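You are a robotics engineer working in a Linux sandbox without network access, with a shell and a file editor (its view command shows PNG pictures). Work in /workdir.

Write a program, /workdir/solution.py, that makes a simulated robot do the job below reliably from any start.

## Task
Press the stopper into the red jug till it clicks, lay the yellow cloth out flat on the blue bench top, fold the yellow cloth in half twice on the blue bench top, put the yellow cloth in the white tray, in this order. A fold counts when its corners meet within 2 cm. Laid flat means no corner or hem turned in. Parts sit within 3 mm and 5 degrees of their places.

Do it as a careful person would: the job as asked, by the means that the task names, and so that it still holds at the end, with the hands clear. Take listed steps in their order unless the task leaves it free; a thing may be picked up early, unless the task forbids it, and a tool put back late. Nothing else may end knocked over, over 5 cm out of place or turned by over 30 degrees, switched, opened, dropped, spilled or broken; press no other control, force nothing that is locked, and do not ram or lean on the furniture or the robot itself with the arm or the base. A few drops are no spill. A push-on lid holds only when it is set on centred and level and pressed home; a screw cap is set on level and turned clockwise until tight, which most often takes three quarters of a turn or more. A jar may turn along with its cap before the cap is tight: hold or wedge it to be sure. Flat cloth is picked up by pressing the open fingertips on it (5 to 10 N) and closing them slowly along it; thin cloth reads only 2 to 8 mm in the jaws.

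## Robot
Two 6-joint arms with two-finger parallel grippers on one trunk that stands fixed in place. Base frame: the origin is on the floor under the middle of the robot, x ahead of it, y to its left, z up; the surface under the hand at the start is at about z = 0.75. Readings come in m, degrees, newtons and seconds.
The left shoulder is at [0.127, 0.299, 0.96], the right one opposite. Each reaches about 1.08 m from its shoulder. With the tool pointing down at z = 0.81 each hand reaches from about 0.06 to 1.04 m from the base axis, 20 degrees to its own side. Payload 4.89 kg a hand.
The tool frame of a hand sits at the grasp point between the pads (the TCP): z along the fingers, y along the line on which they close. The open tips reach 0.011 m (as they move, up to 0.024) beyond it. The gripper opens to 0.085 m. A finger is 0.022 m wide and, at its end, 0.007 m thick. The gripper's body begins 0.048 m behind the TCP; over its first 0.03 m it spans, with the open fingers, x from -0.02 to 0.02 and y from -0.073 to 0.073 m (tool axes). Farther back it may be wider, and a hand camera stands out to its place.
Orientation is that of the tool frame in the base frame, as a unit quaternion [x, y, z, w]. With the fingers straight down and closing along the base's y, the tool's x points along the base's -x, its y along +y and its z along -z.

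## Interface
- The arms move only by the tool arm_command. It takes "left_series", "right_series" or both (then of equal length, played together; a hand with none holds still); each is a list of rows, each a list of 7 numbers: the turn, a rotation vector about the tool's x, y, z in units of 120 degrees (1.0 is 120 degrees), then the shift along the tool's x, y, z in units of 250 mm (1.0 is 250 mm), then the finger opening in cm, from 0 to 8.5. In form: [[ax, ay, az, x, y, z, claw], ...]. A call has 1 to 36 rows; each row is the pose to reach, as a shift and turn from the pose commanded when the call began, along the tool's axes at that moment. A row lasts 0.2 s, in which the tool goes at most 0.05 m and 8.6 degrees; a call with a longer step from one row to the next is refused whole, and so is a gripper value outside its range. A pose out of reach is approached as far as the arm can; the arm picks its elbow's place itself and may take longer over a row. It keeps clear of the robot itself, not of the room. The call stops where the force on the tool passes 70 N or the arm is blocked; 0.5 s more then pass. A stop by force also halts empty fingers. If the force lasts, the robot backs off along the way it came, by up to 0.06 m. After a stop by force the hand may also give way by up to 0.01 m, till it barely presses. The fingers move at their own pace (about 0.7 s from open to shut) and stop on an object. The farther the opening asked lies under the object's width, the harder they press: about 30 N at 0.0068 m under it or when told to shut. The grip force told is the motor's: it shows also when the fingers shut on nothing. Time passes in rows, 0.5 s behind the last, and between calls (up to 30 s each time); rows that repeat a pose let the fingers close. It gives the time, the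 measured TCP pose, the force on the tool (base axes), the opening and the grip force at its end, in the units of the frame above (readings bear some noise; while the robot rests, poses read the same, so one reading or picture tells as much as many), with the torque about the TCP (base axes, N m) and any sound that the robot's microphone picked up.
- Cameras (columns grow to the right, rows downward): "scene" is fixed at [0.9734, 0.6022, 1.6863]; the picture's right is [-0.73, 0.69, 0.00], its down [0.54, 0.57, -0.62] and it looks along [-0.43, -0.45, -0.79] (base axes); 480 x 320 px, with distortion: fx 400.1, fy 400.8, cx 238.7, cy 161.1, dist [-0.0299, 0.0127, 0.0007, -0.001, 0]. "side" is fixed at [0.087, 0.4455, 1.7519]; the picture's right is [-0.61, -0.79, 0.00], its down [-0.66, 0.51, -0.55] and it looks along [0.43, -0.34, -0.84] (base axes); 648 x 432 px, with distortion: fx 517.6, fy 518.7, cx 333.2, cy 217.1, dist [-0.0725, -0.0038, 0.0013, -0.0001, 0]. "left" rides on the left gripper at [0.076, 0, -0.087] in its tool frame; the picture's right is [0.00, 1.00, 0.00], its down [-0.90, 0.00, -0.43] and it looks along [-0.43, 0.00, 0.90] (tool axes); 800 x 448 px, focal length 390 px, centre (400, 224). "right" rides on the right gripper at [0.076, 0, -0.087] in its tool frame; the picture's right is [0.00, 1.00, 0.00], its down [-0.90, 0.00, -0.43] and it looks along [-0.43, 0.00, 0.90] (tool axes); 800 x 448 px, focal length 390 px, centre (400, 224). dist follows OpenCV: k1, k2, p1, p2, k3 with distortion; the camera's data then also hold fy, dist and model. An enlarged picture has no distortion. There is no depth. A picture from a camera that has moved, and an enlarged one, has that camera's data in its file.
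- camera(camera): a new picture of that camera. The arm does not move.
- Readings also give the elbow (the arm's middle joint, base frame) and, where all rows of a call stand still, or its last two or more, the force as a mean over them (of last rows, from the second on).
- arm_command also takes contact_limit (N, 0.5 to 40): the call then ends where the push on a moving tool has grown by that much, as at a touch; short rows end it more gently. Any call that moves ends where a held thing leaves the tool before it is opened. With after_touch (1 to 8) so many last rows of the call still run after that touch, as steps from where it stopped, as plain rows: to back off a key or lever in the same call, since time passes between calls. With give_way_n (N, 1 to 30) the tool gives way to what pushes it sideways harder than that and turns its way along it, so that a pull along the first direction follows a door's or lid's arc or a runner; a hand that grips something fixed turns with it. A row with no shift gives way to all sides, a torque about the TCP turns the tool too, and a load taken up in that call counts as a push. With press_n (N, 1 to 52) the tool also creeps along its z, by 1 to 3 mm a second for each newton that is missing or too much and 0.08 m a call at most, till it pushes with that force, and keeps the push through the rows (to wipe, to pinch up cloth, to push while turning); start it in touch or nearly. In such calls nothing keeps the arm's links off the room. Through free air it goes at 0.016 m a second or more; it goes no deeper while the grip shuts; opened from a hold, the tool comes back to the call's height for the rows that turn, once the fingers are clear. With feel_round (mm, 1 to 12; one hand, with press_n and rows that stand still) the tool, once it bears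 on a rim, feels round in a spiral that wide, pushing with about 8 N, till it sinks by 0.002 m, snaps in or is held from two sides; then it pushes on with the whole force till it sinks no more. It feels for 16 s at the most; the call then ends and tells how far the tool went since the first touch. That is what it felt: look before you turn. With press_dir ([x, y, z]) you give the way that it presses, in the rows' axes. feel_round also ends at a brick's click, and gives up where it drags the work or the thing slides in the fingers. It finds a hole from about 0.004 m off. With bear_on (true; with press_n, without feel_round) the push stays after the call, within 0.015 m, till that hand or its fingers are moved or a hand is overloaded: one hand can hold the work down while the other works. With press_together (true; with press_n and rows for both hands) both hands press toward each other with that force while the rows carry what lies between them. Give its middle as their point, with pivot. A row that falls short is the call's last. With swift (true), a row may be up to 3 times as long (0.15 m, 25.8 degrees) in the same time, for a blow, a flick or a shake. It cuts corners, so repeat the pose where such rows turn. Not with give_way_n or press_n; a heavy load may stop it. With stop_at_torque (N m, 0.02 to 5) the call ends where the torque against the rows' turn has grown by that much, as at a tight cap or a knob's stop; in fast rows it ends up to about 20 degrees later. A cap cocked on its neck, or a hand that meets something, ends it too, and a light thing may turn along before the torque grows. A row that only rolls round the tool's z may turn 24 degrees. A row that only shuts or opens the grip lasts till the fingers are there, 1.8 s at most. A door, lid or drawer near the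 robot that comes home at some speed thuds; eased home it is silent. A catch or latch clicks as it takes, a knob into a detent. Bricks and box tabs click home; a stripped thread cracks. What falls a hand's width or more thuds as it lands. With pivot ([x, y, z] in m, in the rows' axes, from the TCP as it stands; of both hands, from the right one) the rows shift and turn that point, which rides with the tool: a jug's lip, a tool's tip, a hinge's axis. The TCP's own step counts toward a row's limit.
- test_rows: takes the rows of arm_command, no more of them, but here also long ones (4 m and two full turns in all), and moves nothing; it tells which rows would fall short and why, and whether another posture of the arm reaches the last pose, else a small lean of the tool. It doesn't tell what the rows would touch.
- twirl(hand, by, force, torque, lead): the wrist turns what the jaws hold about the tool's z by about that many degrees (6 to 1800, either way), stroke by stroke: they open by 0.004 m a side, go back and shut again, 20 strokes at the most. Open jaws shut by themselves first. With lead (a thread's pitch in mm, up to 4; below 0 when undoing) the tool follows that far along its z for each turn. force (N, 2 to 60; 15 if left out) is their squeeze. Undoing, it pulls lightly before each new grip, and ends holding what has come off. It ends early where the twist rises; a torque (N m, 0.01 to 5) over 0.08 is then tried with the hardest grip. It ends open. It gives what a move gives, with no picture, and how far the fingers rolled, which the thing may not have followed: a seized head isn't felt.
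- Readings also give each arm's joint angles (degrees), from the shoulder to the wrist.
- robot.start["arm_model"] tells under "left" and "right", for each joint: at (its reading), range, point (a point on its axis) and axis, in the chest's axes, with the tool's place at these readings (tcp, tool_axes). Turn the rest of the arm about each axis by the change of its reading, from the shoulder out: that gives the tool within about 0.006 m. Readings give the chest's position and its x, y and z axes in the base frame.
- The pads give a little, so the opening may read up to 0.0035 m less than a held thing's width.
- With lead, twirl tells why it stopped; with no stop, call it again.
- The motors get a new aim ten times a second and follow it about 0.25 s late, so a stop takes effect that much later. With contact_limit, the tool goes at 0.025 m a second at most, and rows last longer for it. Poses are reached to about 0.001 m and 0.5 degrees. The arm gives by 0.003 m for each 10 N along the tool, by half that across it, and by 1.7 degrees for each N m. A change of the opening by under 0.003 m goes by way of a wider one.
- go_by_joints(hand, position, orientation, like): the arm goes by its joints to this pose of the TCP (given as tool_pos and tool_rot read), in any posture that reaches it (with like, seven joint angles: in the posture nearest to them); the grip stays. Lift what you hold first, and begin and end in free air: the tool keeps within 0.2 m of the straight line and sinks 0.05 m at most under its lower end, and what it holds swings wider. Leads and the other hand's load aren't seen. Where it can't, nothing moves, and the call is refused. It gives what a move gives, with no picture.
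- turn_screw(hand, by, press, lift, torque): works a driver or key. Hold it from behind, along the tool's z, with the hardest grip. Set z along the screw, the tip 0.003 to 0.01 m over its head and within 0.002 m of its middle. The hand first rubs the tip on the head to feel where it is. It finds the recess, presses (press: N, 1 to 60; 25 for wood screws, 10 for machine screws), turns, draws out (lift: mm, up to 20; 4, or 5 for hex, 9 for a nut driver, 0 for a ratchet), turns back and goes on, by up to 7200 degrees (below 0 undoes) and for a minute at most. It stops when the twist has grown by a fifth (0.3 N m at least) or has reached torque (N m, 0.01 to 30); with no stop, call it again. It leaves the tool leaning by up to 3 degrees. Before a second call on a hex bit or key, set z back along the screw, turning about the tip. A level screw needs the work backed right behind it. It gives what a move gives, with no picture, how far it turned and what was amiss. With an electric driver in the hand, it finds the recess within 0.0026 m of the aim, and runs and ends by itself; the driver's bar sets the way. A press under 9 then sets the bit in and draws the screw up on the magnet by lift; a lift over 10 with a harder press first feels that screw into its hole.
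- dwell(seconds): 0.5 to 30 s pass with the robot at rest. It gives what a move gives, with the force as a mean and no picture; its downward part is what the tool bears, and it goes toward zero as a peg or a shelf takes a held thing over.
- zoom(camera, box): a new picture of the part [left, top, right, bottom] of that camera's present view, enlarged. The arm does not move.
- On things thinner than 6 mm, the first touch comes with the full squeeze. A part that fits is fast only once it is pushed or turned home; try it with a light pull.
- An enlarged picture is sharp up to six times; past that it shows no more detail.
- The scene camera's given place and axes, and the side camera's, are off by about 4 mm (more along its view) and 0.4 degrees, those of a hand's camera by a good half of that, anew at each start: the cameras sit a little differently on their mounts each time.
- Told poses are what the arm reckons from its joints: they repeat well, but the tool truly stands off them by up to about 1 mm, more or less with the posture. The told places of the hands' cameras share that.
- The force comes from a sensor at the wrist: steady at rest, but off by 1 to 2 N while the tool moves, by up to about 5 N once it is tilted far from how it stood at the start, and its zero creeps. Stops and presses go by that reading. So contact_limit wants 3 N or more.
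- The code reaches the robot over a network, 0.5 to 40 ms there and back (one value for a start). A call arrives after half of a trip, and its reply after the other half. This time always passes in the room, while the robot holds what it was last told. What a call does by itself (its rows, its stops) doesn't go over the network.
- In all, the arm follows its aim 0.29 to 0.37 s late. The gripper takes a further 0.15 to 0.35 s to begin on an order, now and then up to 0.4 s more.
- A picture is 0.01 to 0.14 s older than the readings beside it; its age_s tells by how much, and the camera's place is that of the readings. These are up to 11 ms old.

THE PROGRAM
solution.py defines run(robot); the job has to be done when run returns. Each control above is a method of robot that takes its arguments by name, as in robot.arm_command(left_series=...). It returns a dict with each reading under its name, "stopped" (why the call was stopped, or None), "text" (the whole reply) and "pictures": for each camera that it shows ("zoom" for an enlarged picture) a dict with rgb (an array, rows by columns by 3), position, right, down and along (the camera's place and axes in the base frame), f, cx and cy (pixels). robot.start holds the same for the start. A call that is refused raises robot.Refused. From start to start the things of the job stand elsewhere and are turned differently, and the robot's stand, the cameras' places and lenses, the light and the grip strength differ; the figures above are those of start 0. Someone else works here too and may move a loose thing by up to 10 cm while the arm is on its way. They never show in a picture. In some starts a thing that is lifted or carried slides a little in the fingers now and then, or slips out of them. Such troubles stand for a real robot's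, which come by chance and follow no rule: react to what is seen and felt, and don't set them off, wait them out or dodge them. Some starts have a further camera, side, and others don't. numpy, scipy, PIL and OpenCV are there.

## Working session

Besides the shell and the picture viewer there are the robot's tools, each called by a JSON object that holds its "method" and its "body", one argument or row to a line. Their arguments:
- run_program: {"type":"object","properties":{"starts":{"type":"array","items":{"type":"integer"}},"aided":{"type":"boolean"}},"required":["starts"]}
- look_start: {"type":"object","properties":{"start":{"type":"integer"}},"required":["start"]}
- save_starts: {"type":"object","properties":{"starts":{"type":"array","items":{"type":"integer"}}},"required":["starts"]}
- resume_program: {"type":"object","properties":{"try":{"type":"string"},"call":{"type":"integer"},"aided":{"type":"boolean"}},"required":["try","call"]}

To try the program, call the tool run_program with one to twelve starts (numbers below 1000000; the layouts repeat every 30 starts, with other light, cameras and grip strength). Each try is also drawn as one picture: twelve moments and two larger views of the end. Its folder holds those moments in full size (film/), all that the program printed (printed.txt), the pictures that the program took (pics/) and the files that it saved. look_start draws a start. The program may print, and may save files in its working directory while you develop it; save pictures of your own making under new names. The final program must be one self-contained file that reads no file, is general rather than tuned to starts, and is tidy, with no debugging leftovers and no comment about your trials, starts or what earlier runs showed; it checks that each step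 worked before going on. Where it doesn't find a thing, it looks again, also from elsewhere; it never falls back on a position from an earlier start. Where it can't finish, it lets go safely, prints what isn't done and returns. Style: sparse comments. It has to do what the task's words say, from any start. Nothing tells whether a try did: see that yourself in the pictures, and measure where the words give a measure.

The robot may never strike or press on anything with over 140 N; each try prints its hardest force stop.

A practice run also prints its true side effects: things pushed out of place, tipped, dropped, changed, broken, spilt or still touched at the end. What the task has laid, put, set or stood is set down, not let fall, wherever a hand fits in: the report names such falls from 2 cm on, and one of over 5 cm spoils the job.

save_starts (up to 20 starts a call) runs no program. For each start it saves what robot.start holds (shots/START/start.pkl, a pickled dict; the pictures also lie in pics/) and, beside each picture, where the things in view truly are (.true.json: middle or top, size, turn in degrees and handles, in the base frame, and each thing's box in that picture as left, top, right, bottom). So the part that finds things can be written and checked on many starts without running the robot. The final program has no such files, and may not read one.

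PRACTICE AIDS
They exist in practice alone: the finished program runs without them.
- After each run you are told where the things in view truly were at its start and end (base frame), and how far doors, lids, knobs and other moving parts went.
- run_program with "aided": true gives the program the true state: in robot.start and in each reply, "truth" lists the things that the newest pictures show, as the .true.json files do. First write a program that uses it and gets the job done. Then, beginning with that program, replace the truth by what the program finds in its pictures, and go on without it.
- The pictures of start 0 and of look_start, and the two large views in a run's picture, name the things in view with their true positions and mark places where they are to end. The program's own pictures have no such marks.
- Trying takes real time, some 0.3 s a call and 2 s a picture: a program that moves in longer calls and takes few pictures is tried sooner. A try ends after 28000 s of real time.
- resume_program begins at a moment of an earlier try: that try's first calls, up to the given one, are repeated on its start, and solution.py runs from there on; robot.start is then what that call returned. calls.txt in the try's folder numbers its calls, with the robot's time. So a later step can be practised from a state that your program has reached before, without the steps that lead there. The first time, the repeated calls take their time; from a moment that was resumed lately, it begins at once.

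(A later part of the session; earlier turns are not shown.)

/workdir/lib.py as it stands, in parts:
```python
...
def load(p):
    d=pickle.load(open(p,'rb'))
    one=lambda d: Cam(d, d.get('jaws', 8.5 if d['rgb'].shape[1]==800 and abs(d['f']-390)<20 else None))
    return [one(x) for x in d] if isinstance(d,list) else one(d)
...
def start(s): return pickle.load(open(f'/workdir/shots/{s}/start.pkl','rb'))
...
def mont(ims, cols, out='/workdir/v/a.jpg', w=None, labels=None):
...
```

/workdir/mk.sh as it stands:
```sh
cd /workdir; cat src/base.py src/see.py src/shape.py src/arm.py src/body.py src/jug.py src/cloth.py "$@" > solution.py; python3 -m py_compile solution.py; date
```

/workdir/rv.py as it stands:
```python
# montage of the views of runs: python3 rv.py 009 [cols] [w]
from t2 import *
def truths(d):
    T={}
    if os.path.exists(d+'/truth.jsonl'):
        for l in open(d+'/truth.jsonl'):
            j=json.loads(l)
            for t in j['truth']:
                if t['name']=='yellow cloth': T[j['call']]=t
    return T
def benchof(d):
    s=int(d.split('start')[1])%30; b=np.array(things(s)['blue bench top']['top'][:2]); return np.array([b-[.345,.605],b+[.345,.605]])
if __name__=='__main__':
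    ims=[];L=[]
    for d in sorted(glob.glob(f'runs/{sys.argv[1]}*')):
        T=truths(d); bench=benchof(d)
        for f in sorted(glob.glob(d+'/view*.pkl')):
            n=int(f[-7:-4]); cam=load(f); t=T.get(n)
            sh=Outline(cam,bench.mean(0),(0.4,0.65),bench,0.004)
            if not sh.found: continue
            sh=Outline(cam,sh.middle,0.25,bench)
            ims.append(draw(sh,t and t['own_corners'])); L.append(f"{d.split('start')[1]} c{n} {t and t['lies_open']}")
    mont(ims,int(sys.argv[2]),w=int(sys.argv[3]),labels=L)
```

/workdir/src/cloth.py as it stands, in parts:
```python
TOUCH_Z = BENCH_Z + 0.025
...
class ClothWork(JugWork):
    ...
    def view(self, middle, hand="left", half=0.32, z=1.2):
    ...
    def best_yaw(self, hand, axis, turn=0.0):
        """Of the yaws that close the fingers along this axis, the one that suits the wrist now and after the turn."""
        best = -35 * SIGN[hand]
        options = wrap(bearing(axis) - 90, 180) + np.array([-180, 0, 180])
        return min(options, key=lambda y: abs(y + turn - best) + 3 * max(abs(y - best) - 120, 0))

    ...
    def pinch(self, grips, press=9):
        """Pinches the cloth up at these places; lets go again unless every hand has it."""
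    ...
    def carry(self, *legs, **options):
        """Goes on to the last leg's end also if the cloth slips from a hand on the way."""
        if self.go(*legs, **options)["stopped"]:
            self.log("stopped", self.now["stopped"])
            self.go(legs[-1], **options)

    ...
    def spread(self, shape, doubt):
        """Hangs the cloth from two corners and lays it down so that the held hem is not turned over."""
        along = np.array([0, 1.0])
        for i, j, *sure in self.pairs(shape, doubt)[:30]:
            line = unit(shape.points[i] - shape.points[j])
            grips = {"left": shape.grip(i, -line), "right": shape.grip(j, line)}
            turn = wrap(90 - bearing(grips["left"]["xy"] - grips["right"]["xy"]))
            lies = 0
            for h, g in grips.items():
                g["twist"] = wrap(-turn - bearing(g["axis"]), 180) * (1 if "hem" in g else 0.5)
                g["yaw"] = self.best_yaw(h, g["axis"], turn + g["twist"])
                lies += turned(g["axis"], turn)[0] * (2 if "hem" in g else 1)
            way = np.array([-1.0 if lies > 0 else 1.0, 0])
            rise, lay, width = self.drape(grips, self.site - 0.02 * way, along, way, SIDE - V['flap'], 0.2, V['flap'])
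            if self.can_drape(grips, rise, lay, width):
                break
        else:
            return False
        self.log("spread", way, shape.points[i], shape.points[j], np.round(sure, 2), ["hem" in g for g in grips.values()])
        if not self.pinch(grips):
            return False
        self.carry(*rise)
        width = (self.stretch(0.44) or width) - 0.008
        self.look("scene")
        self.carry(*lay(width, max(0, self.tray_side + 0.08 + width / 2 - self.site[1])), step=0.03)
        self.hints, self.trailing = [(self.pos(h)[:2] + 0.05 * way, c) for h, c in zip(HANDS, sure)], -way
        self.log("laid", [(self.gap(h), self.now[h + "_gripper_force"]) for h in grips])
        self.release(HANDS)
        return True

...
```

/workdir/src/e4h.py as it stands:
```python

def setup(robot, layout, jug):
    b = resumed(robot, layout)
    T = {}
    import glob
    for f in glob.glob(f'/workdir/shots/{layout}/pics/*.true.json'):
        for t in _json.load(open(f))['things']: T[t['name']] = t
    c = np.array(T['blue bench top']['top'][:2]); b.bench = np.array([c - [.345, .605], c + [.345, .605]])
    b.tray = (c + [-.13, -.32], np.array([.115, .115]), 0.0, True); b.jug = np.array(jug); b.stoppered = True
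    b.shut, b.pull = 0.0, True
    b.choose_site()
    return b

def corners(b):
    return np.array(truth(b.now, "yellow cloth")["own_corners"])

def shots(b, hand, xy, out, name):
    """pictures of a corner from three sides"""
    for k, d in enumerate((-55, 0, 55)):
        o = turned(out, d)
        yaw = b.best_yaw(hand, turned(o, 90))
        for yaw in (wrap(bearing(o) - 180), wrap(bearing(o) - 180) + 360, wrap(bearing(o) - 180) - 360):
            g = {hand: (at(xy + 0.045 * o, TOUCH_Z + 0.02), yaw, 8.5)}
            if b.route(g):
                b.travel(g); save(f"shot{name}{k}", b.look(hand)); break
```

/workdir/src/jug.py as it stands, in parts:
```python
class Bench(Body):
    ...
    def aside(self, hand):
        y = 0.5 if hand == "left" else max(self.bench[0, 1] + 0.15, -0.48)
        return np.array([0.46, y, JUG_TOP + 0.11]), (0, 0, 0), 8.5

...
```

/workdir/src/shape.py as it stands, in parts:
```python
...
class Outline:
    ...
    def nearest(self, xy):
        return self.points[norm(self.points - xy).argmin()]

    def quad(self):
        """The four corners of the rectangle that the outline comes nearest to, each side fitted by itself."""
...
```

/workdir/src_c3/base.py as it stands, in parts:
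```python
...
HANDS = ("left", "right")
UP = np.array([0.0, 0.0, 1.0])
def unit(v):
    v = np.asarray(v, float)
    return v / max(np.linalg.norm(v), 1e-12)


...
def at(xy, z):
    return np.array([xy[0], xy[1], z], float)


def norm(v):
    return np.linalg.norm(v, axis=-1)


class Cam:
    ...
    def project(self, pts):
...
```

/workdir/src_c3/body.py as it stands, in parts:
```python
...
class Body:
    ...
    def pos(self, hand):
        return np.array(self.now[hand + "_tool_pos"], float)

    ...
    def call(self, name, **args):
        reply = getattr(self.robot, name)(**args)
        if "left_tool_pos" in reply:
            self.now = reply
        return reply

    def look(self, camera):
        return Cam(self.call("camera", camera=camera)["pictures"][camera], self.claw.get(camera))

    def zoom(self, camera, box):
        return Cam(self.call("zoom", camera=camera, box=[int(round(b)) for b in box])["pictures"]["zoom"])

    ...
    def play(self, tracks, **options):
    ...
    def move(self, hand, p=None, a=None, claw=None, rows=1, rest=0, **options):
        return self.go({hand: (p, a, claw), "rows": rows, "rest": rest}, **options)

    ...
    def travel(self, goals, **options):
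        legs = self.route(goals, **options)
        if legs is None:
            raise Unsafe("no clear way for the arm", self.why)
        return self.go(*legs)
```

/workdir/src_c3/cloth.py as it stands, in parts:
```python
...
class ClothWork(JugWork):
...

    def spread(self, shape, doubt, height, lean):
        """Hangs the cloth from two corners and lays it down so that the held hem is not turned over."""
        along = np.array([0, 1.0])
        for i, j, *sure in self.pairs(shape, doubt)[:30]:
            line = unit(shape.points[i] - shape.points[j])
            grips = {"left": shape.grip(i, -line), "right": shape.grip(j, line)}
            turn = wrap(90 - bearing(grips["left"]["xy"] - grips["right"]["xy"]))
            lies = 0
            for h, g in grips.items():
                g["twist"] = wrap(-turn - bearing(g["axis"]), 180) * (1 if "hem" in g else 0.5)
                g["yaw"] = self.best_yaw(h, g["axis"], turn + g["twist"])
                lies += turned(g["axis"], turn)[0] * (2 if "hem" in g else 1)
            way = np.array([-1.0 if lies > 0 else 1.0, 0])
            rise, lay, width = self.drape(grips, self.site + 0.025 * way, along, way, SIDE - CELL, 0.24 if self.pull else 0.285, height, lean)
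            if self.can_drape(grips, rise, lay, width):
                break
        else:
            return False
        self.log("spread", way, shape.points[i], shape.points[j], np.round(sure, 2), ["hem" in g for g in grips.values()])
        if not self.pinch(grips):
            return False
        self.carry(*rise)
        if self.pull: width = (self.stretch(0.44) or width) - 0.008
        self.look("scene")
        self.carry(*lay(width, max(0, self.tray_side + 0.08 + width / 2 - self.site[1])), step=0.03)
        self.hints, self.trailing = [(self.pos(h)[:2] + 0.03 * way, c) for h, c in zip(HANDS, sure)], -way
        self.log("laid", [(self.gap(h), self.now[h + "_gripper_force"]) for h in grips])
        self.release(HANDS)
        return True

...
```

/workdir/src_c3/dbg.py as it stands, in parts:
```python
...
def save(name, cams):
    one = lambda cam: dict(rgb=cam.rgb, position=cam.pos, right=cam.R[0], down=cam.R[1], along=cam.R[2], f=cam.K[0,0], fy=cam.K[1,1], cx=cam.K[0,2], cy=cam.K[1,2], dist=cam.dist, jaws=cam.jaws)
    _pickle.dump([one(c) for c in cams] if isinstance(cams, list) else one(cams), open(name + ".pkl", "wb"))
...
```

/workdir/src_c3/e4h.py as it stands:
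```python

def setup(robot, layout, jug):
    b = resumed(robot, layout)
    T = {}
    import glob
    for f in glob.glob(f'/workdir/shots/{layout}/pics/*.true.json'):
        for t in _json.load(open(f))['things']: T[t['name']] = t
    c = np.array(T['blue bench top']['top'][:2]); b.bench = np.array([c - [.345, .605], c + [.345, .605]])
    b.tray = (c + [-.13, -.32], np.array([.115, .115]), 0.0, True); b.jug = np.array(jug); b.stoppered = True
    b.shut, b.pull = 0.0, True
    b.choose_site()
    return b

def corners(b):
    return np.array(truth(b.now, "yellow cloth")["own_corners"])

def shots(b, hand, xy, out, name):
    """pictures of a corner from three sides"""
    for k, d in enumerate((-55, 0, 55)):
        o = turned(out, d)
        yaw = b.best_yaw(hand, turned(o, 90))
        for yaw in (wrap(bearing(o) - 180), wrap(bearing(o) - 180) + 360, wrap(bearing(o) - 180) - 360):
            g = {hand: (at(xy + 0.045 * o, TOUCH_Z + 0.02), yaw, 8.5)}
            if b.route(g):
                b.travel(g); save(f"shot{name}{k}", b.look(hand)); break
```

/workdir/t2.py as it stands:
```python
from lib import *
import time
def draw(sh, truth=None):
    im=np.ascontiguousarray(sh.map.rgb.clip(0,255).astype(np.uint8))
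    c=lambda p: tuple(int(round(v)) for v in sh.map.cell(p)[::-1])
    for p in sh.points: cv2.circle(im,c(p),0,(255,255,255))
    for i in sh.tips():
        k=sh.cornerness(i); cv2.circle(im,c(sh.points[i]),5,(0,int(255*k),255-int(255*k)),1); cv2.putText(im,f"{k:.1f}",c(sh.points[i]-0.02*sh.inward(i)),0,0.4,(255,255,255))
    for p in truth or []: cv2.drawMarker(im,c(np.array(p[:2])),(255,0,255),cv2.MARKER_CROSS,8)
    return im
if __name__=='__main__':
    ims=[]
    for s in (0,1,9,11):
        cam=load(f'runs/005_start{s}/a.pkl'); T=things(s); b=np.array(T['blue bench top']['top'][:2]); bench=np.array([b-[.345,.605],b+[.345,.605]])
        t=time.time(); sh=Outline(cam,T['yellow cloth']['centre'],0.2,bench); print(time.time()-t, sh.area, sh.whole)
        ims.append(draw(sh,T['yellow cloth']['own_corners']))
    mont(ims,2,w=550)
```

View /workdir/v/a.jpg

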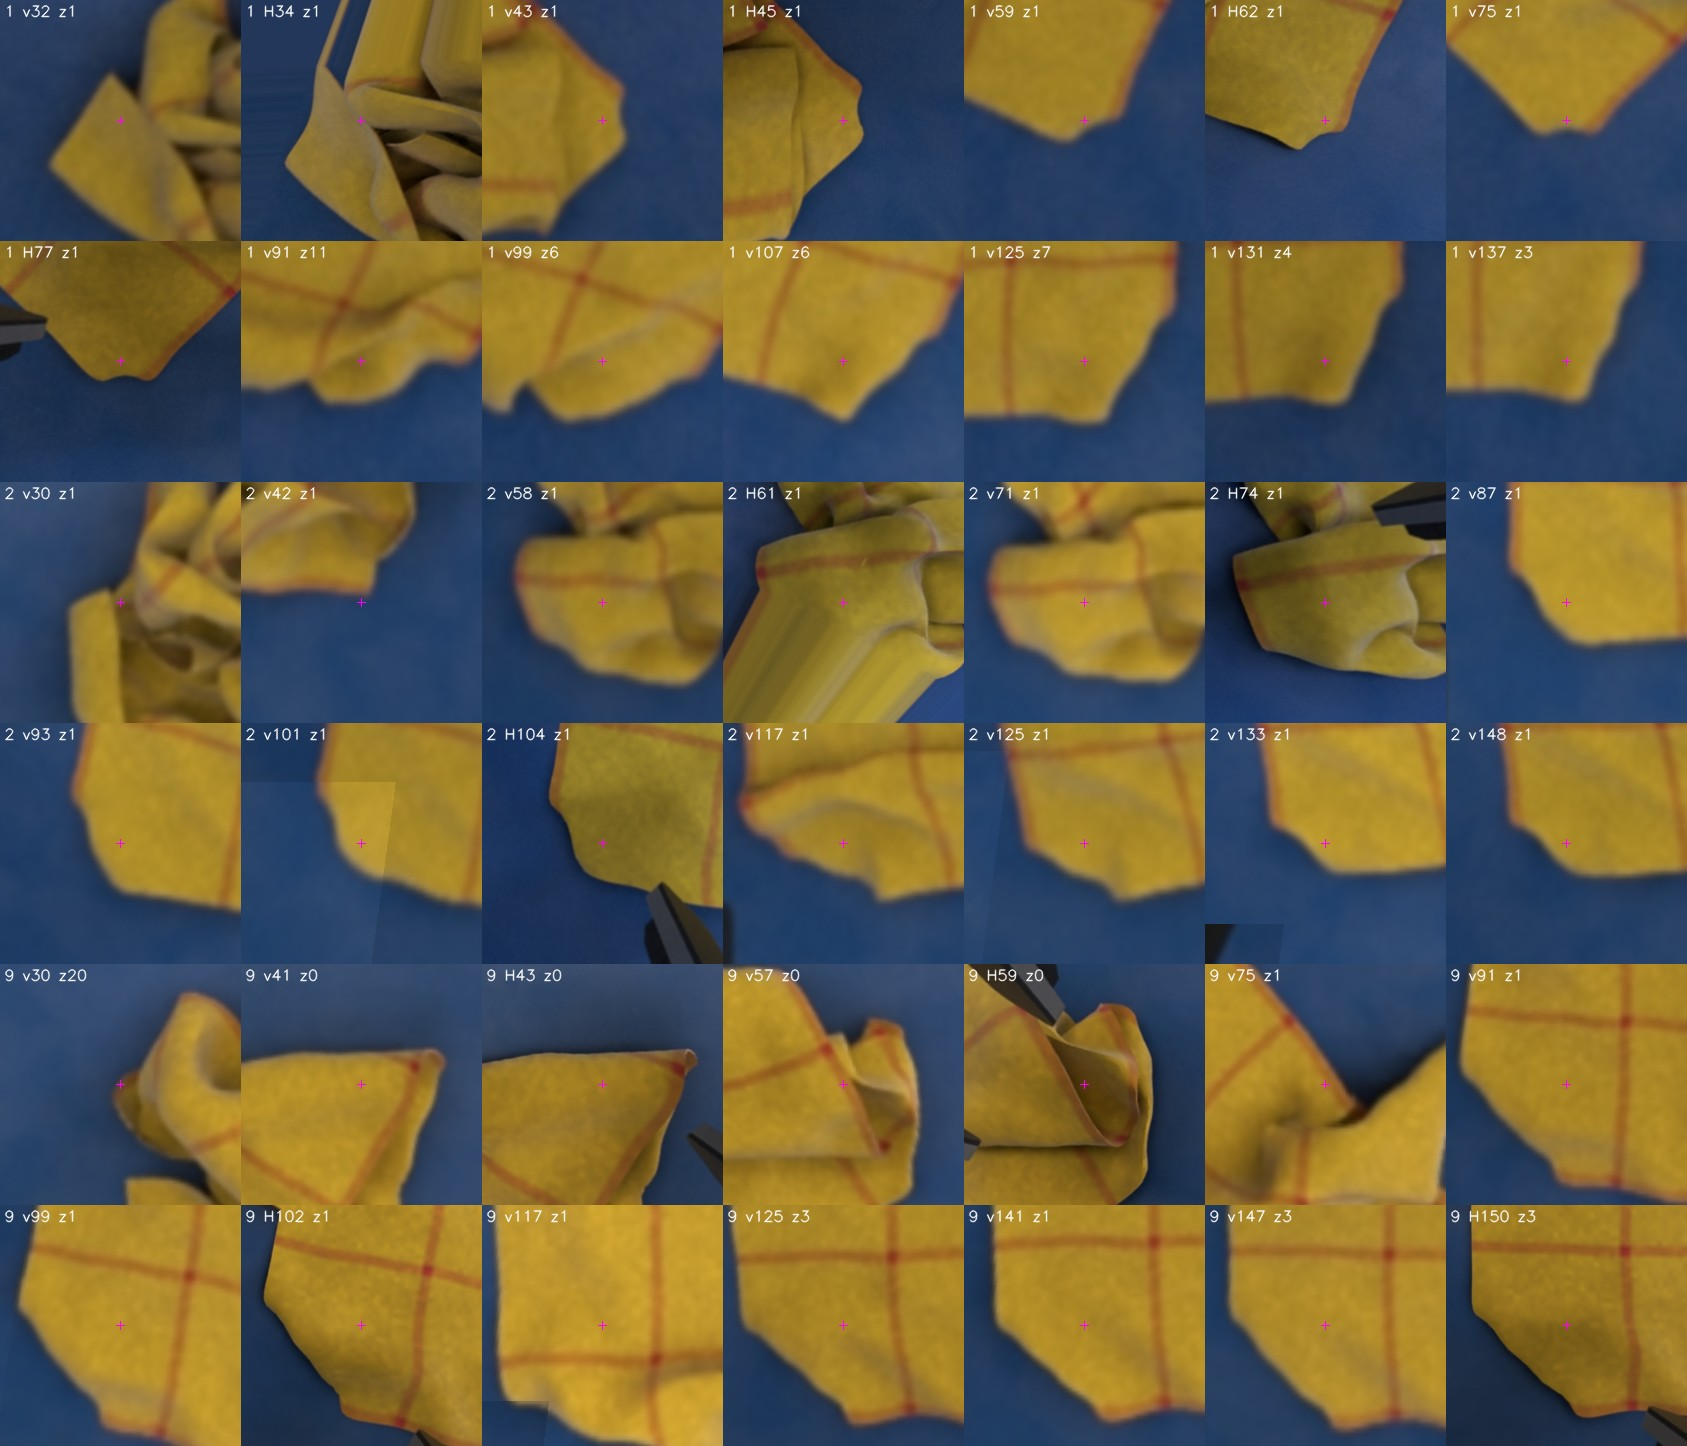

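```bash
cd /workdir && grep -n "c12[45] " runs/018_start9/log.txt | cut -c1-150; sed -n '123,127p' runs/018_start9/calls.txt | cut -c1-120; cat >> src/e4h.py <<'E'

def zoomed(b, p, name, half=0.06, camera="scene"):
    cam = Cam(b.robot.start["pictures"][camera]); u, v = cam.project(p); r = cam.K[0, 0] * half / norm(p - cam.pos)
    save(f"zoom{b.ncall:03d}{name}", b.zoom(camera, [u - r, v - r, u + r, v + r]))
E
cat > src/e4.py <<'E'

@guarded
def run(robot):
    b = setup(robot, 9, (0.396, 0.518))
    sh = b.view(b.site); C = corners(b); q = sh.quad()
    k = (C[:, :2] @ (1, -1)).argmax()
    hand = "left"
    c = q[(q @ (-1, 1)).argmax()]; inward = unit(q.mean(0) - c)
    grip = dict(edge=sh.nearest(c), xy=c + 0.04 * inward, yaw=b.best_yaw(hand, inward))
    b.log(C, k, grip)
    b.pinch({hand: grip})
    top = np.array([0.58, 0.1, 1.28])
    b.carry({hand: (at(grip["xy"], 1.1),)}, {hand: (top, -90)})
    for yaw in (-90, -45, 0, 45, 90):
        b.move(hand, top, yaw, rest=8)
        b.look("scene"); p = corners(b)[k]; b.log(yaw, p, norm(p - top))
        zoomed(b, p, "hang")
    for n in range(3):
        lo = top - [0, 0, 0.0]
        track = [(top + d * np.array([0, 0.07, 0]), np.array([90.0, 0, 0]), 0.0) for d in (1, -1, 1, -1, 1, -1, 0, 0)] if n == 0 else \
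                [(top + d * np.array([0, 0, 0.07]), np.array([90.0, 0, 0]), 0.0) for d in (1, -1, 1, -1, 1, -1, 0, 0)] if n == 1 else \
                [(top + d * np.array([0, 0.14, 0]), np.array([90.0, 0, 0]), 0.0) for d in (1, 0, -1, 0, 1, 0, -1, 0, 0)]
        b.play({hand: track}, swift=True)
        b.call("dwell", seconds=3)
        b.look("scene"); p = corners(b)[k]; b.log("shake", n, p, norm(p - top))
        zoomed(b, p, "shake")
E
sh mk.sh src/dbg.py src/e4h.py src/e4.py; ls shots | tr '\n' ' '
```

```text
173:      c124 t241.8 {} l:4 p[0.5125 0.0521 1.1727] a[ -0. -16.  -0.] f[ 0.8  0.6 -0.7] g0.0853 0.0 
174:      c125 camera {'camera': 'left'}
123 240.3 s camera
124 241.8 s arm_command
125 241.8 s camera
126 245.8 s arm_command
127 245.8 s camera
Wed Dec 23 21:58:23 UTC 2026
0 1 10 11 12 13 14 15 16 17 18 19 2 20 21 22 23 24 25 26 27 28 29 3 4 5 6 7 8 9 
```

{"method": "resume_program", "body": {
  "try": "018_start9",
  "call": 125,
  "aided": true
}}

```text
start 9: the program ran to its end; ended at 302 s after 38 calls; force stops 0; side effects: pc cloth is still touched; picture: runs/019_start9/film.png
truly, at the start (base frame, m): small red jug middle [0.456, 0.155, 0.842], turned -58.0 degrees; small black stopper middle [0.515, 0.283, 0.77], turned 6.0 degrees; yellow cloth middle [0.713, 0.253, 0.769], its own corners [[0.621, 0.269, 0.775], [0.671, 0.15, 0.77], [0.719, 0.153, 0.751], [0.721, 0.376, 0.751]], 27% lying open; blue bench top top [0.675, -0.02, 0.75], turned -90.0 degrees; tray top [0.545, -0.34, 0.754], turned -90.0 degrees; white tray middle [0.545, -0.34, 0.766], turned -90.0 degrees
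truly, at the end (base frame, m): small red jug middle [0.39, 0.528, 0.842], turned -58.0 degrees; small black stopper middle [0.396, 0.518, 0.931], turned 4.0 degrees; yellow cloth middle [0.584, 0.097, 1.06], its own corners [[0.641, 0.107, 0.991], [0.571, 0.065, 0.855], [0.551, 0.084, 0.982], [0.559, 0.099, 1.23]], 13% lying open; blue bench top top [0.675, -0.02, 0.75], turned -90.0 degrees; tray top [0.545, -0.34, 0.754], turned -90.0 degrees; white tray middle [0.545, -0.34, 0.766], turned -90.0 degrees
```

```bash
cd /workdir && grep -v "^      c" runs/019_start9/log.txt | cut -c1-200; cat > z.py <<'E'
from lib import *
fs=sorted(glob.glob(f'runs/{sys.argv[1]}/zoom*.pkl')); mont([load(f).rgb for f in fs],int(sys.argv[2]),w=int(sys.argv[3]),labels=[os.path.basename(f)[4:-4] for f in fs])
E
python3 z.py 019_start9 4 400
```

```text
[245.2 332s c4] view 0.9885319670305188 (True, array([0.5891, 0.0018]))
[245.2 332s c4] [[ 0.752  0.172  0.751]
 [ 0.709 -0.109  0.753]
 [ 0.43  -0.171  0.76 ]
 [ 0.422  0.158  0.751]] 1 {'edge': array([0.4242, 0.1584]), 'xy': array([0.4517, 0.1341]), 'yaw': np.float64(46.01528448213733)}
[257.2 346s c8] pinched [(0.002, 9.7)]
[258.4 348s c9] lifted [(0.002, 9.3)] None
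[266.8 366s c13] -90 [0.564 0.095 0.864] 0.41633760339416864
[270.3 374s c16] -45 [0.572 0.084 0.864] 0.41638443774953937
[274.1 382s c19] 0 [0.586 0.082 0.864] 0.4164324675142418
[277.8 390s c22] 45 [0.595 0.093 0.864] 0.4163291966701351
[281.3 397s c25] 90 [0.597 0.11  0.864] 0.41646728562997604
[287.2 408s c29] shake 0 [0.597 0.115 0.859] 0.42161000936884796
[294.7 424s c33] shake 1 [0.597 0.111 0.859] 0.42148665459300133
[301.6 439s c37] shake 2 [0.569 0.066 0.856] 0.42550323148009117
```

View /workdir/v/a.jpg

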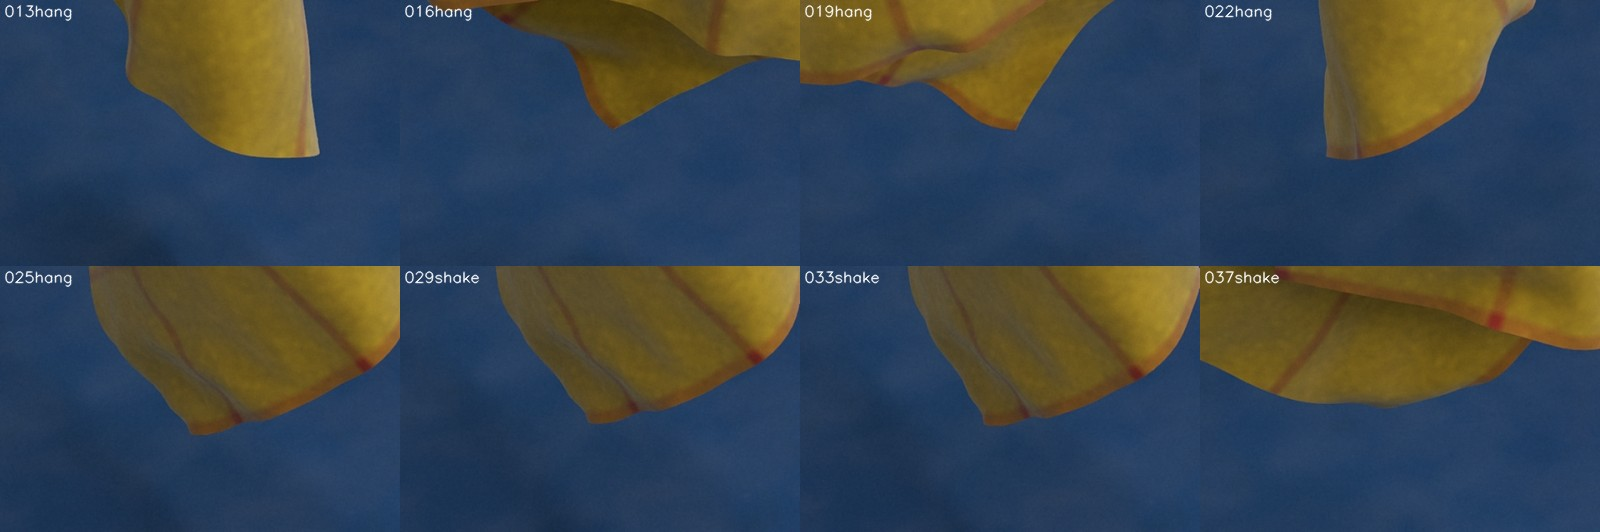

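```bash
cd /workdir && python3 - <<'E'
s=open('src/e4.py').read()
s=s[:s.index("    for yaw in")]+'''    b.travel({"right": (np.array([0.58, -0.05, 0.9]), (90, 0, 60), 8.5)})
    for yaw in (-90, -45, 0, 45, 90, 135, 180, 225):
        try: b.move(hand, top, yaw, rest=8)
        except Unsafe: break
        cam = b.look("right"); p = corners(b)[k]; b.log(yaw, p, norm(p - top))
        u, v = cam.project(p); r = 130
        save(f"zoom{b.ncall:03d}", b.zoom("right", [u - r, max(v - r, 0), u + r, min(v + r, 447)]))
'''
open('src/e4.py','w').write(s)
E
sh mk.sh src/dbg.py src/e4h.py src/e4.py
```

```text
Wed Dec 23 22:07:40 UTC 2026
```

{"method": "resume_program", "body": {
  "try": "018_start9",
  "call": 125,
  "aided": true
}}

```text
start 9: the program ran to its end; ended at 289 s after 30 calls; force stops 0; side effects: pc cloth is still touched; picture: runs/020_start9/film.png
truly, at the start (base frame, m): small red jug middle [0.456, 0.155, 0.842], turned -58.0 degrees; small black stopper middle [0.515, 0.283, 0.77], turned 6.0 degrees; yellow cloth middle [0.713, 0.253, 0.769], its own corners [[0.621, 0.269, 0.775], [0.671, 0.15, 0.77], [0.719, 0.153, 0.751], [0.721, 0.376, 0.751]], 27% lying open; blue bench top top [0.675, -0.02, 0.75], turned -90.0 degrees; tray top [0.545, -0.34, 0.754], turned -90.0 degrees; white tray middle [0.545, -0.34, 0.766], turned -90.0 degrees
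truly, at the end (base frame, m): small red jug middle [0.39, 0.528, 0.842], turned -58.0 degrees; small black stopper middle [0.396, 0.518, 0.931], turned 4.0 degrees; yellow cloth middle [0.582, 0.101, 1.062], its own corners [[0.574, 0.06, 0.993], [0.586, 0.117, 0.864], [0.553, 0.081, 0.992], [0.569, 0.08, 1.228]], 16% lying open; blue bench top top [0.675, -0.02, 0.75], turned -90.0 degrees; tray top [0.545, -0.34, 0.754], turned -90.0 degrees; white tray middle [0.545, -0.34, 0.766], turned -90.0 degrees
```

```bash
cd /workdir && grep -v "^      c" runs/020_start9/log.txt | tail -8 | cut -c1-200; python3 z.py 020_start9 4 400
```

```text
[257.2 19s c8] pinched [(0.002, 9.6)]
[258.4 22s c9] lifted [(0.002, 10.1)] None
[270.9 47s c14] -90 [0.561 0.095 0.864] 0.4164636838909247
[274.6 56s c17] -45 [0.57  0.083 0.863] 0.41746616629374894
[278.4 63s c20] 0 [0.587 0.081 0.864] 0.41649249693121726
[281.9 70s c23] 45 [0.597 0.093 0.864] 0.4164060518292212
[285.4 77s c26] 90 [0.596 0.107 0.863] 0.41736554721251257
[289.2 85s c29] 135 [0.586 0.117 0.864] 0.4163904417731032
```

View /workdir/v/a.jpg

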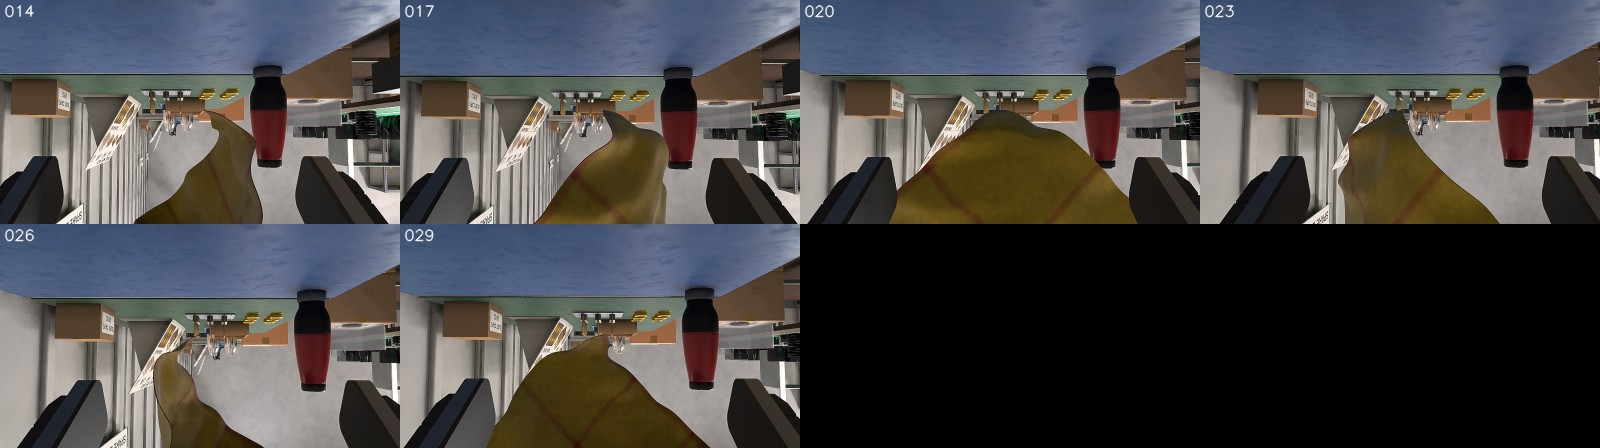

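```bash
cd /workdir && cat > z2.py <<'E'
from rv import *
d='runs/'+sys.argv[1]; T=truths(d); ims=[]
for f in sorted(glob.glob(d+'/zoom*.pkl')):
    c=load(f); n=int(os.path.basename(f)[4:7]); p=np.array(T[n]['own_corners'][1]); u,v=c.project(p).astype(int); im=c.rgb.copy()
    cv2.drawMarker(im,(int(u),int(v)),(255,0,255),cv2.MARKER_CROSS,10)
    im=np.pad(im,((200,200),(200,200),(0,0)))[v+200-80:v+200+170,u+200-150:u+200+150][::-1,::-1]
    ims.append((np.clip(im/255*1.5,0,1)**0.8*255).astype(np.uint8))
mont(ims,3,w=540)
E
python3 z2.py 020_start9
```

```text
(no output)
```

View /workdir/v/a.jpg

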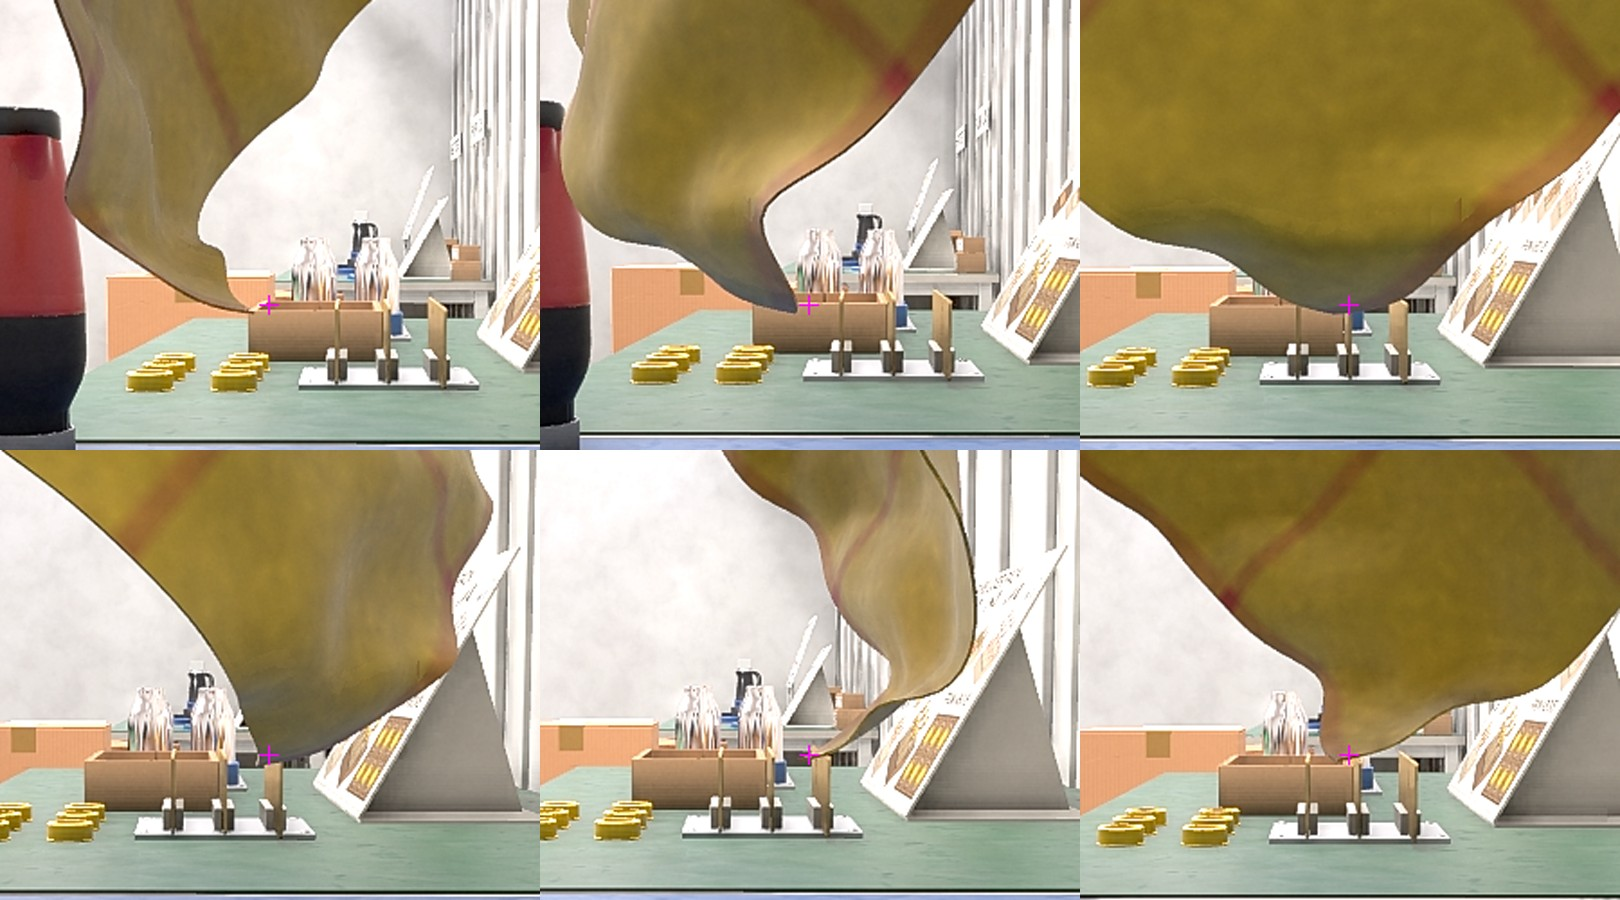

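```bash
cd /workdir && cp src_c3/shape.py src_c3/cloth.py src/ && python3 - <<'E'
s=open('src/cloth.py').read()
s=s.replace("def spread(self, shape, doubt, height, lean):","def spread(self, shape, doubt, height, lean, flip=False, only=None):")
s=s.replace("            line = unit(shape.points[i] - shape.points[j])\n            grips = {\"left\": shape.grip","            if only and not only(shape.points[i], shape.points[j]): continue\n            line = unit(shape.points[i] - shape.points[j])\n            grips = {\"left\": shape.grip")
s=s.replace("way = np.array([-1.0 if lies > 0 else 1.0, 0])","way = np.array([-1.0 if (lies > 0) != flip else 1.0, 0])")
open('src/cloth.py','w').write(s)
E
cat >> src/e4h.py <<'E'

def rel(b):
    C = corners(b); return [f"{norm(C[k, :2] - C[:, :2].mean(0)) * 1000:.0f}/z{(C[k, 2] - .75) * 1000:.0f}" for k in range(4)]

def press_at(b, xy, out, force=9, rows=4):
    hand = "left" if xy[1] > b.site[1] else "right"
    b.travel({hand: (at(xy, TOUCH_Z + 0.05), b.best_yaw(hand, out), 0.0), HANDS[hand == "left"]: b.aside(HANDS[hand == "left"])})
    b.move(hand, at(xy, TOUCH_Z + 0.006), step=0.012)
    b.move(hand, rows=rows, press_n=force)
    b.move(hand, b.pos(hand) + 0.06 * UP, rest=3)
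    b.look("scene")
E
cat > src/e4.py <<'E'

@guarded
def run(robot):
    b = setup(robot, 9, (0.396, 0.518))
    sh = b.view(b.site); b.log(rel(b))
    for k in range(4): zoomed(b, corners(b)[k], f"k{k}"); b.look("scene")
    b.spread(sh, 0.0, 0.03, 0, True, lambda p, q: max(p[0], q[0]) < 0.5)
    sh = b.view(b.site); b.log(rel(b)); C = corners(b)
    for k in range(4): zoomed(b, C[k], f"k{k}")
    for k in range(4):
        out = unit(C[k, :2] - C[:, :2].mean(0))
        press_at(b, C[k, :2] - 0.004 * out, out); b.log("pressed", k, rel(b))
    sh = b.view(b.site); b.log(rel(b)); C = corners(b)
    for k in range(4): zoomed(b, C[k], f"k{k}")
    b.call("dwell", seconds=20); b.look("scene"); b.log(rel(b))
E
sh mk.sh src/dbg.py src/e4h.py src/e4.py
```

```text
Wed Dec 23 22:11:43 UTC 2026
```

{"method": "resume_program", "body": {
  "try": "018_start9",
  "call": 125,
  "aided": true
}}

```text
start 9: the program ran to its end; ended at 329 s after 61 calls; force stops 0; side effects: none; picture: runs/021_start9/film.png
truly, at the start (base frame, m): small red jug middle [0.456, 0.155, 0.842], turned -58.0 degrees; small black stopper middle [0.515, 0.283, 0.77], turned 6.0 degrees; yellow cloth middle [0.713, 0.253, 0.769], its own corners [[0.621, 0.269, 0.775], [0.671, 0.15, 0.77], [0.719, 0.153, 0.751], [0.721, 0.376, 0.751]], 27% lying open; blue bench top top [0.675, -0.02, 0.75], turned -90.0 degrees; tray top [0.545, -0.34, 0.754], turned -90.0 degrees; white tray middle [0.545, -0.34, 0.766], turned -90.0 degrees
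truly, at the end (base frame, m): small red jug middle [0.39, 0.528, 0.842], turned -58.0 degrees; small black stopper middle [0.396, 0.518, 0.931], turned 4.0 degrees; yellow cloth middle [0.575, 0.0, 0.752], its own corners [[0.733, 0.174, 0.751], [0.691, -0.11, 0.754], [0.43, -0.172, 0.755], [0.407, 0.149, 0.751]], 94% lying open; blue bench top top [0.675, -0.02, 0.75], turned -90.0 degrees; tray top [0.545, -0.34, 0.754], turned -90.0 degrees; white tray middle [0.545, -0.34, 0.766], turned -90.0 degrees
```

```bash
cd /workdir && grep -v "^      c" runs/021_start9/log.txt | grep -v -E "closer|view|lifted|pinched" | cut -c1-150; python3 z.py 021_start9 4 400
```

```text
[245.3 4s c4] ['236/z1', '178/z3', '236/z10', '214/z1']
[245.3 7s c12] spread [1. 0.] [0.4233 0.1583] [ 0.4311 -0.1752] [0.51 0.74] [True, True]
[270.8 41s c27] ['234/z1', '174/z3', '226/z6', '211/z2']
[278.9 50s c36] pressed 0 ['234/z1', '174/z3', '226/z6', '211/z2']
[287.4 57s c41] pressed 1 ['234/z1', '173/z4', '226/z6', '211/z2']
[295.5 64s c46] pressed 2 ['234/z1', '174/z4', '227/z5', '210/z2']
[303.4 71s c51] pressed 3 ['234/z1', '174/z4', '227/z5', '210/z1']
[308.2 75s c55] ['234/z1', '174/z4', '227/z5', '210/z1']
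[329.1 85s c61] ['234/z1', '174/z4', '227/z5', '210/z1']
```

View /workdir/v/a.jpg

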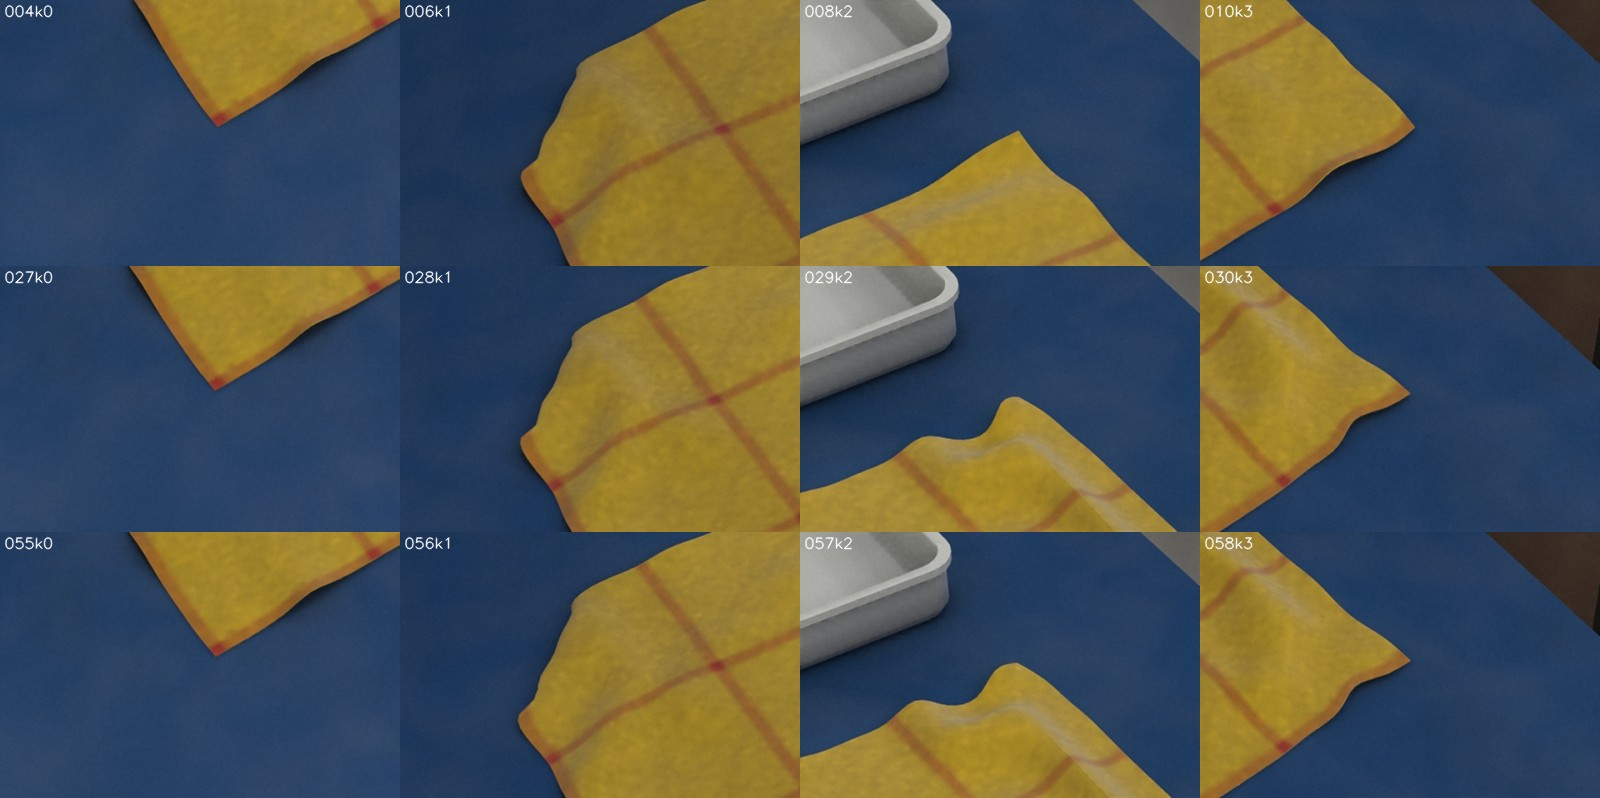

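```bash
cd /workdir && sed -n '/\] spread/,/c24/p' runs/021_start9/log.txt | cut -c1-260
```

```text
[245.3 7s c12] spread [1. 0.] [0.4233 0.1583] [ 0.4311 -0.1752] [0.51 0.74] [True, True]
      c13 t249.6 {} l:15 p[0.4513 0.1493 0.8445] a[-89.  -0.   0.] f[ 0.5  0.1 -0.6] g0.04 0.2 r:15 p[ 0.4566 -0.1613  0.8461] a[94. -0.  0.] f[-0.3 -0.4  0.8] g0.04 0.0 
      c14 camera {'camera': 'left'}
[249.6 10s c14] closer left [-0.0011 -0.0011] [-0.0012 -0.0014] [-0. -0.] tip [0.4203 0.1603]
      c15 camera {'camera': 'right'}
[249.6 11s c15] closer right [-0.0023  0.0063] [-0.0025  0.0067] [-0. -0.] tip [ 0.4268 -0.1715]
      c16 t251.2 {} l:4 p[0.4483 0.147  0.781 ] a[-89.  -0.   0.] f[ 0.3  0.2 -0.7] g0.04 0.1 r:4 p[ 0.4538 -0.1549  0.7808] a[94. -0.  0.] f[-0.1 -0.2  0.4] g0.04 0.0 
      c17 t259.1 {'press_n': 9} l:6 p[0.4487 0.1466 0.7754] a[-89.   0.  -0.] f[-1.2  0.4 10.9] g0.0013 1.7 r:6 p[ 0.4542 -0.1546  0.7747] a[94.  0. -0.] f[-0.3  0.3  7.3] g0.002 9.6 
[259.1 26s c17] pinched [(0.0013, 1.7), (0.002, 9.6)]
      c18 t261.0 {} l:3 p[0.4482 0.1465 0.8119] a[-89.   0.  -0.] f[-0.1 -0.1 -0.9] g0.0 30.4 r:3 p[ 0.4537 -0.1555  0.811 ] a[94. -0. -0.] f[-0.4 -0.1  0.1] g0.002 9.6 
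[261.0 30s c18] lifted [(0.0, 30.4), (0.002, 9.6)] None
      c19 camera {'camera': 'left'}
      c20 camera {'camera': 'right'}
      c21 t262.3 {} l:3 p[0.4483 0.1465 0.7802] a[-89.   0.  -0.] f[ 0.2  0.4 -0.8] g0.0 30.2 r:3 p[ 0.4537 -0.1554  0.7802] a[94.  0.  0.] f[-0.3  0.3  0.7] g0.002 9.9 
      c22 t263.8 {} l:1 p[0.4482 0.1465 0.7802] a[-89.   0.  -0.] f[ 0.4  0.6 -0.7] g0.04 0.0 r:1 p[ 0.4536 -0.1554  0.7802] a[94.  0.  0.] f[-0.1  0.   0.7] g0.04 0.1 
      c23 t265.2 {} l:4 p[0.4484 0.1463 0.8399] a[-89.   0.  -0.] f[-0.2  0.2 -1.2] g0.04 0.0 r:4 p[ 0.4536 -0.1548  0.8399] a[94.  0.  0.] f[0.  0.  0.3] g0.04 0.1 
      c24 t269.2 {} l:16 p[0.5376 0.0438 1.1996] a[ 0. -0.  0.] f[ 0.2  0.2 -1.3] g0.0853 0.0 r:16 p[ 0.4598 -0.4744  1.061 ] a[0. 0. 0.] f[-0.5  0.2 -0.2] g0.0853 0.1 
```

```bash
cd /workdir && sed -n '/def pinch/,/def release/p' src/cloth_old.py; grep -h "\] pinched" runs/01[58]*/log.txt | sed 's/.*pinched//' | tr -d '[]' | sed 's/), (/)\n(/g' | tr -d '() ' | awk -F, '{g=($1<0.0009)?"none":($1<0.0017?"thin":($1<0.003?"2mm":"thick")); f=($2<3)?"<3":($2<6?"3-6":($2<15?"6-15":">15")); c[g" "f]++} END{for(k in c) print k,c[k]}' | sort
```

```text
    def pinch(self, grips, press=9):
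        self.travel({h: (at(g["xy"], TOUCH_Z + 0.07), g["yaw"], g["jaws"]) for h, g in grips.items()})
        grips = {h: self.closer(h, g) or g for h, g in grips.items()}
        self.go({h: (at(g["xy"], TOUCH_Z + 0.03),) for h, g in grips.items()}, {"step": 0.012, **{h: (at(g["xy"], TOUCH_Z + 0.005),) for h, g in grips.items()}})
        self.go({"rows": 4, **{h: () for h in grips}}, {"rows": 2, "ease": True, **{h: (None, None, 0.0) for h in grips}}, press_n=press)
        weak = [h for h in grips if self.now[h + "_gripper_force"] < 6 and self.gap(h) < 0.004]
        if weak:
            self.go({h: (None, None, 0.55) for h in weak}, {h: (None, None, 0.0) for h in weak}, press_n=3)
        self.log("pinched", [(self.gap(h), self.now[h + "_gripper_force"]) for h in grips], weak)
        self.go({"step": 0.015, **{h: (self.pos(h) + 0.04 * UP,) for h in grips}})
        self.log("lifted", [(self.gap(h), self.now[h + "_gripper_force"]) for h in grips], self.now["stopped"])
        for h in grips: save(f"held{self.ncall + 1:03d}{h}", self.look(h))

    def release(self, hands, jaws=4.0, sweep=np.zeros(3)):
2mm 3-6 48
2mm 6-15 109
2mm <3 15
2mm >15 47
none <3 10
none >15 3
thick 3-6 19
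thick 6-15 52
thick <3 10
thick >15 24
thin 3-6 2
thin 6-15 7
thin <3 9
thin >15 7
```

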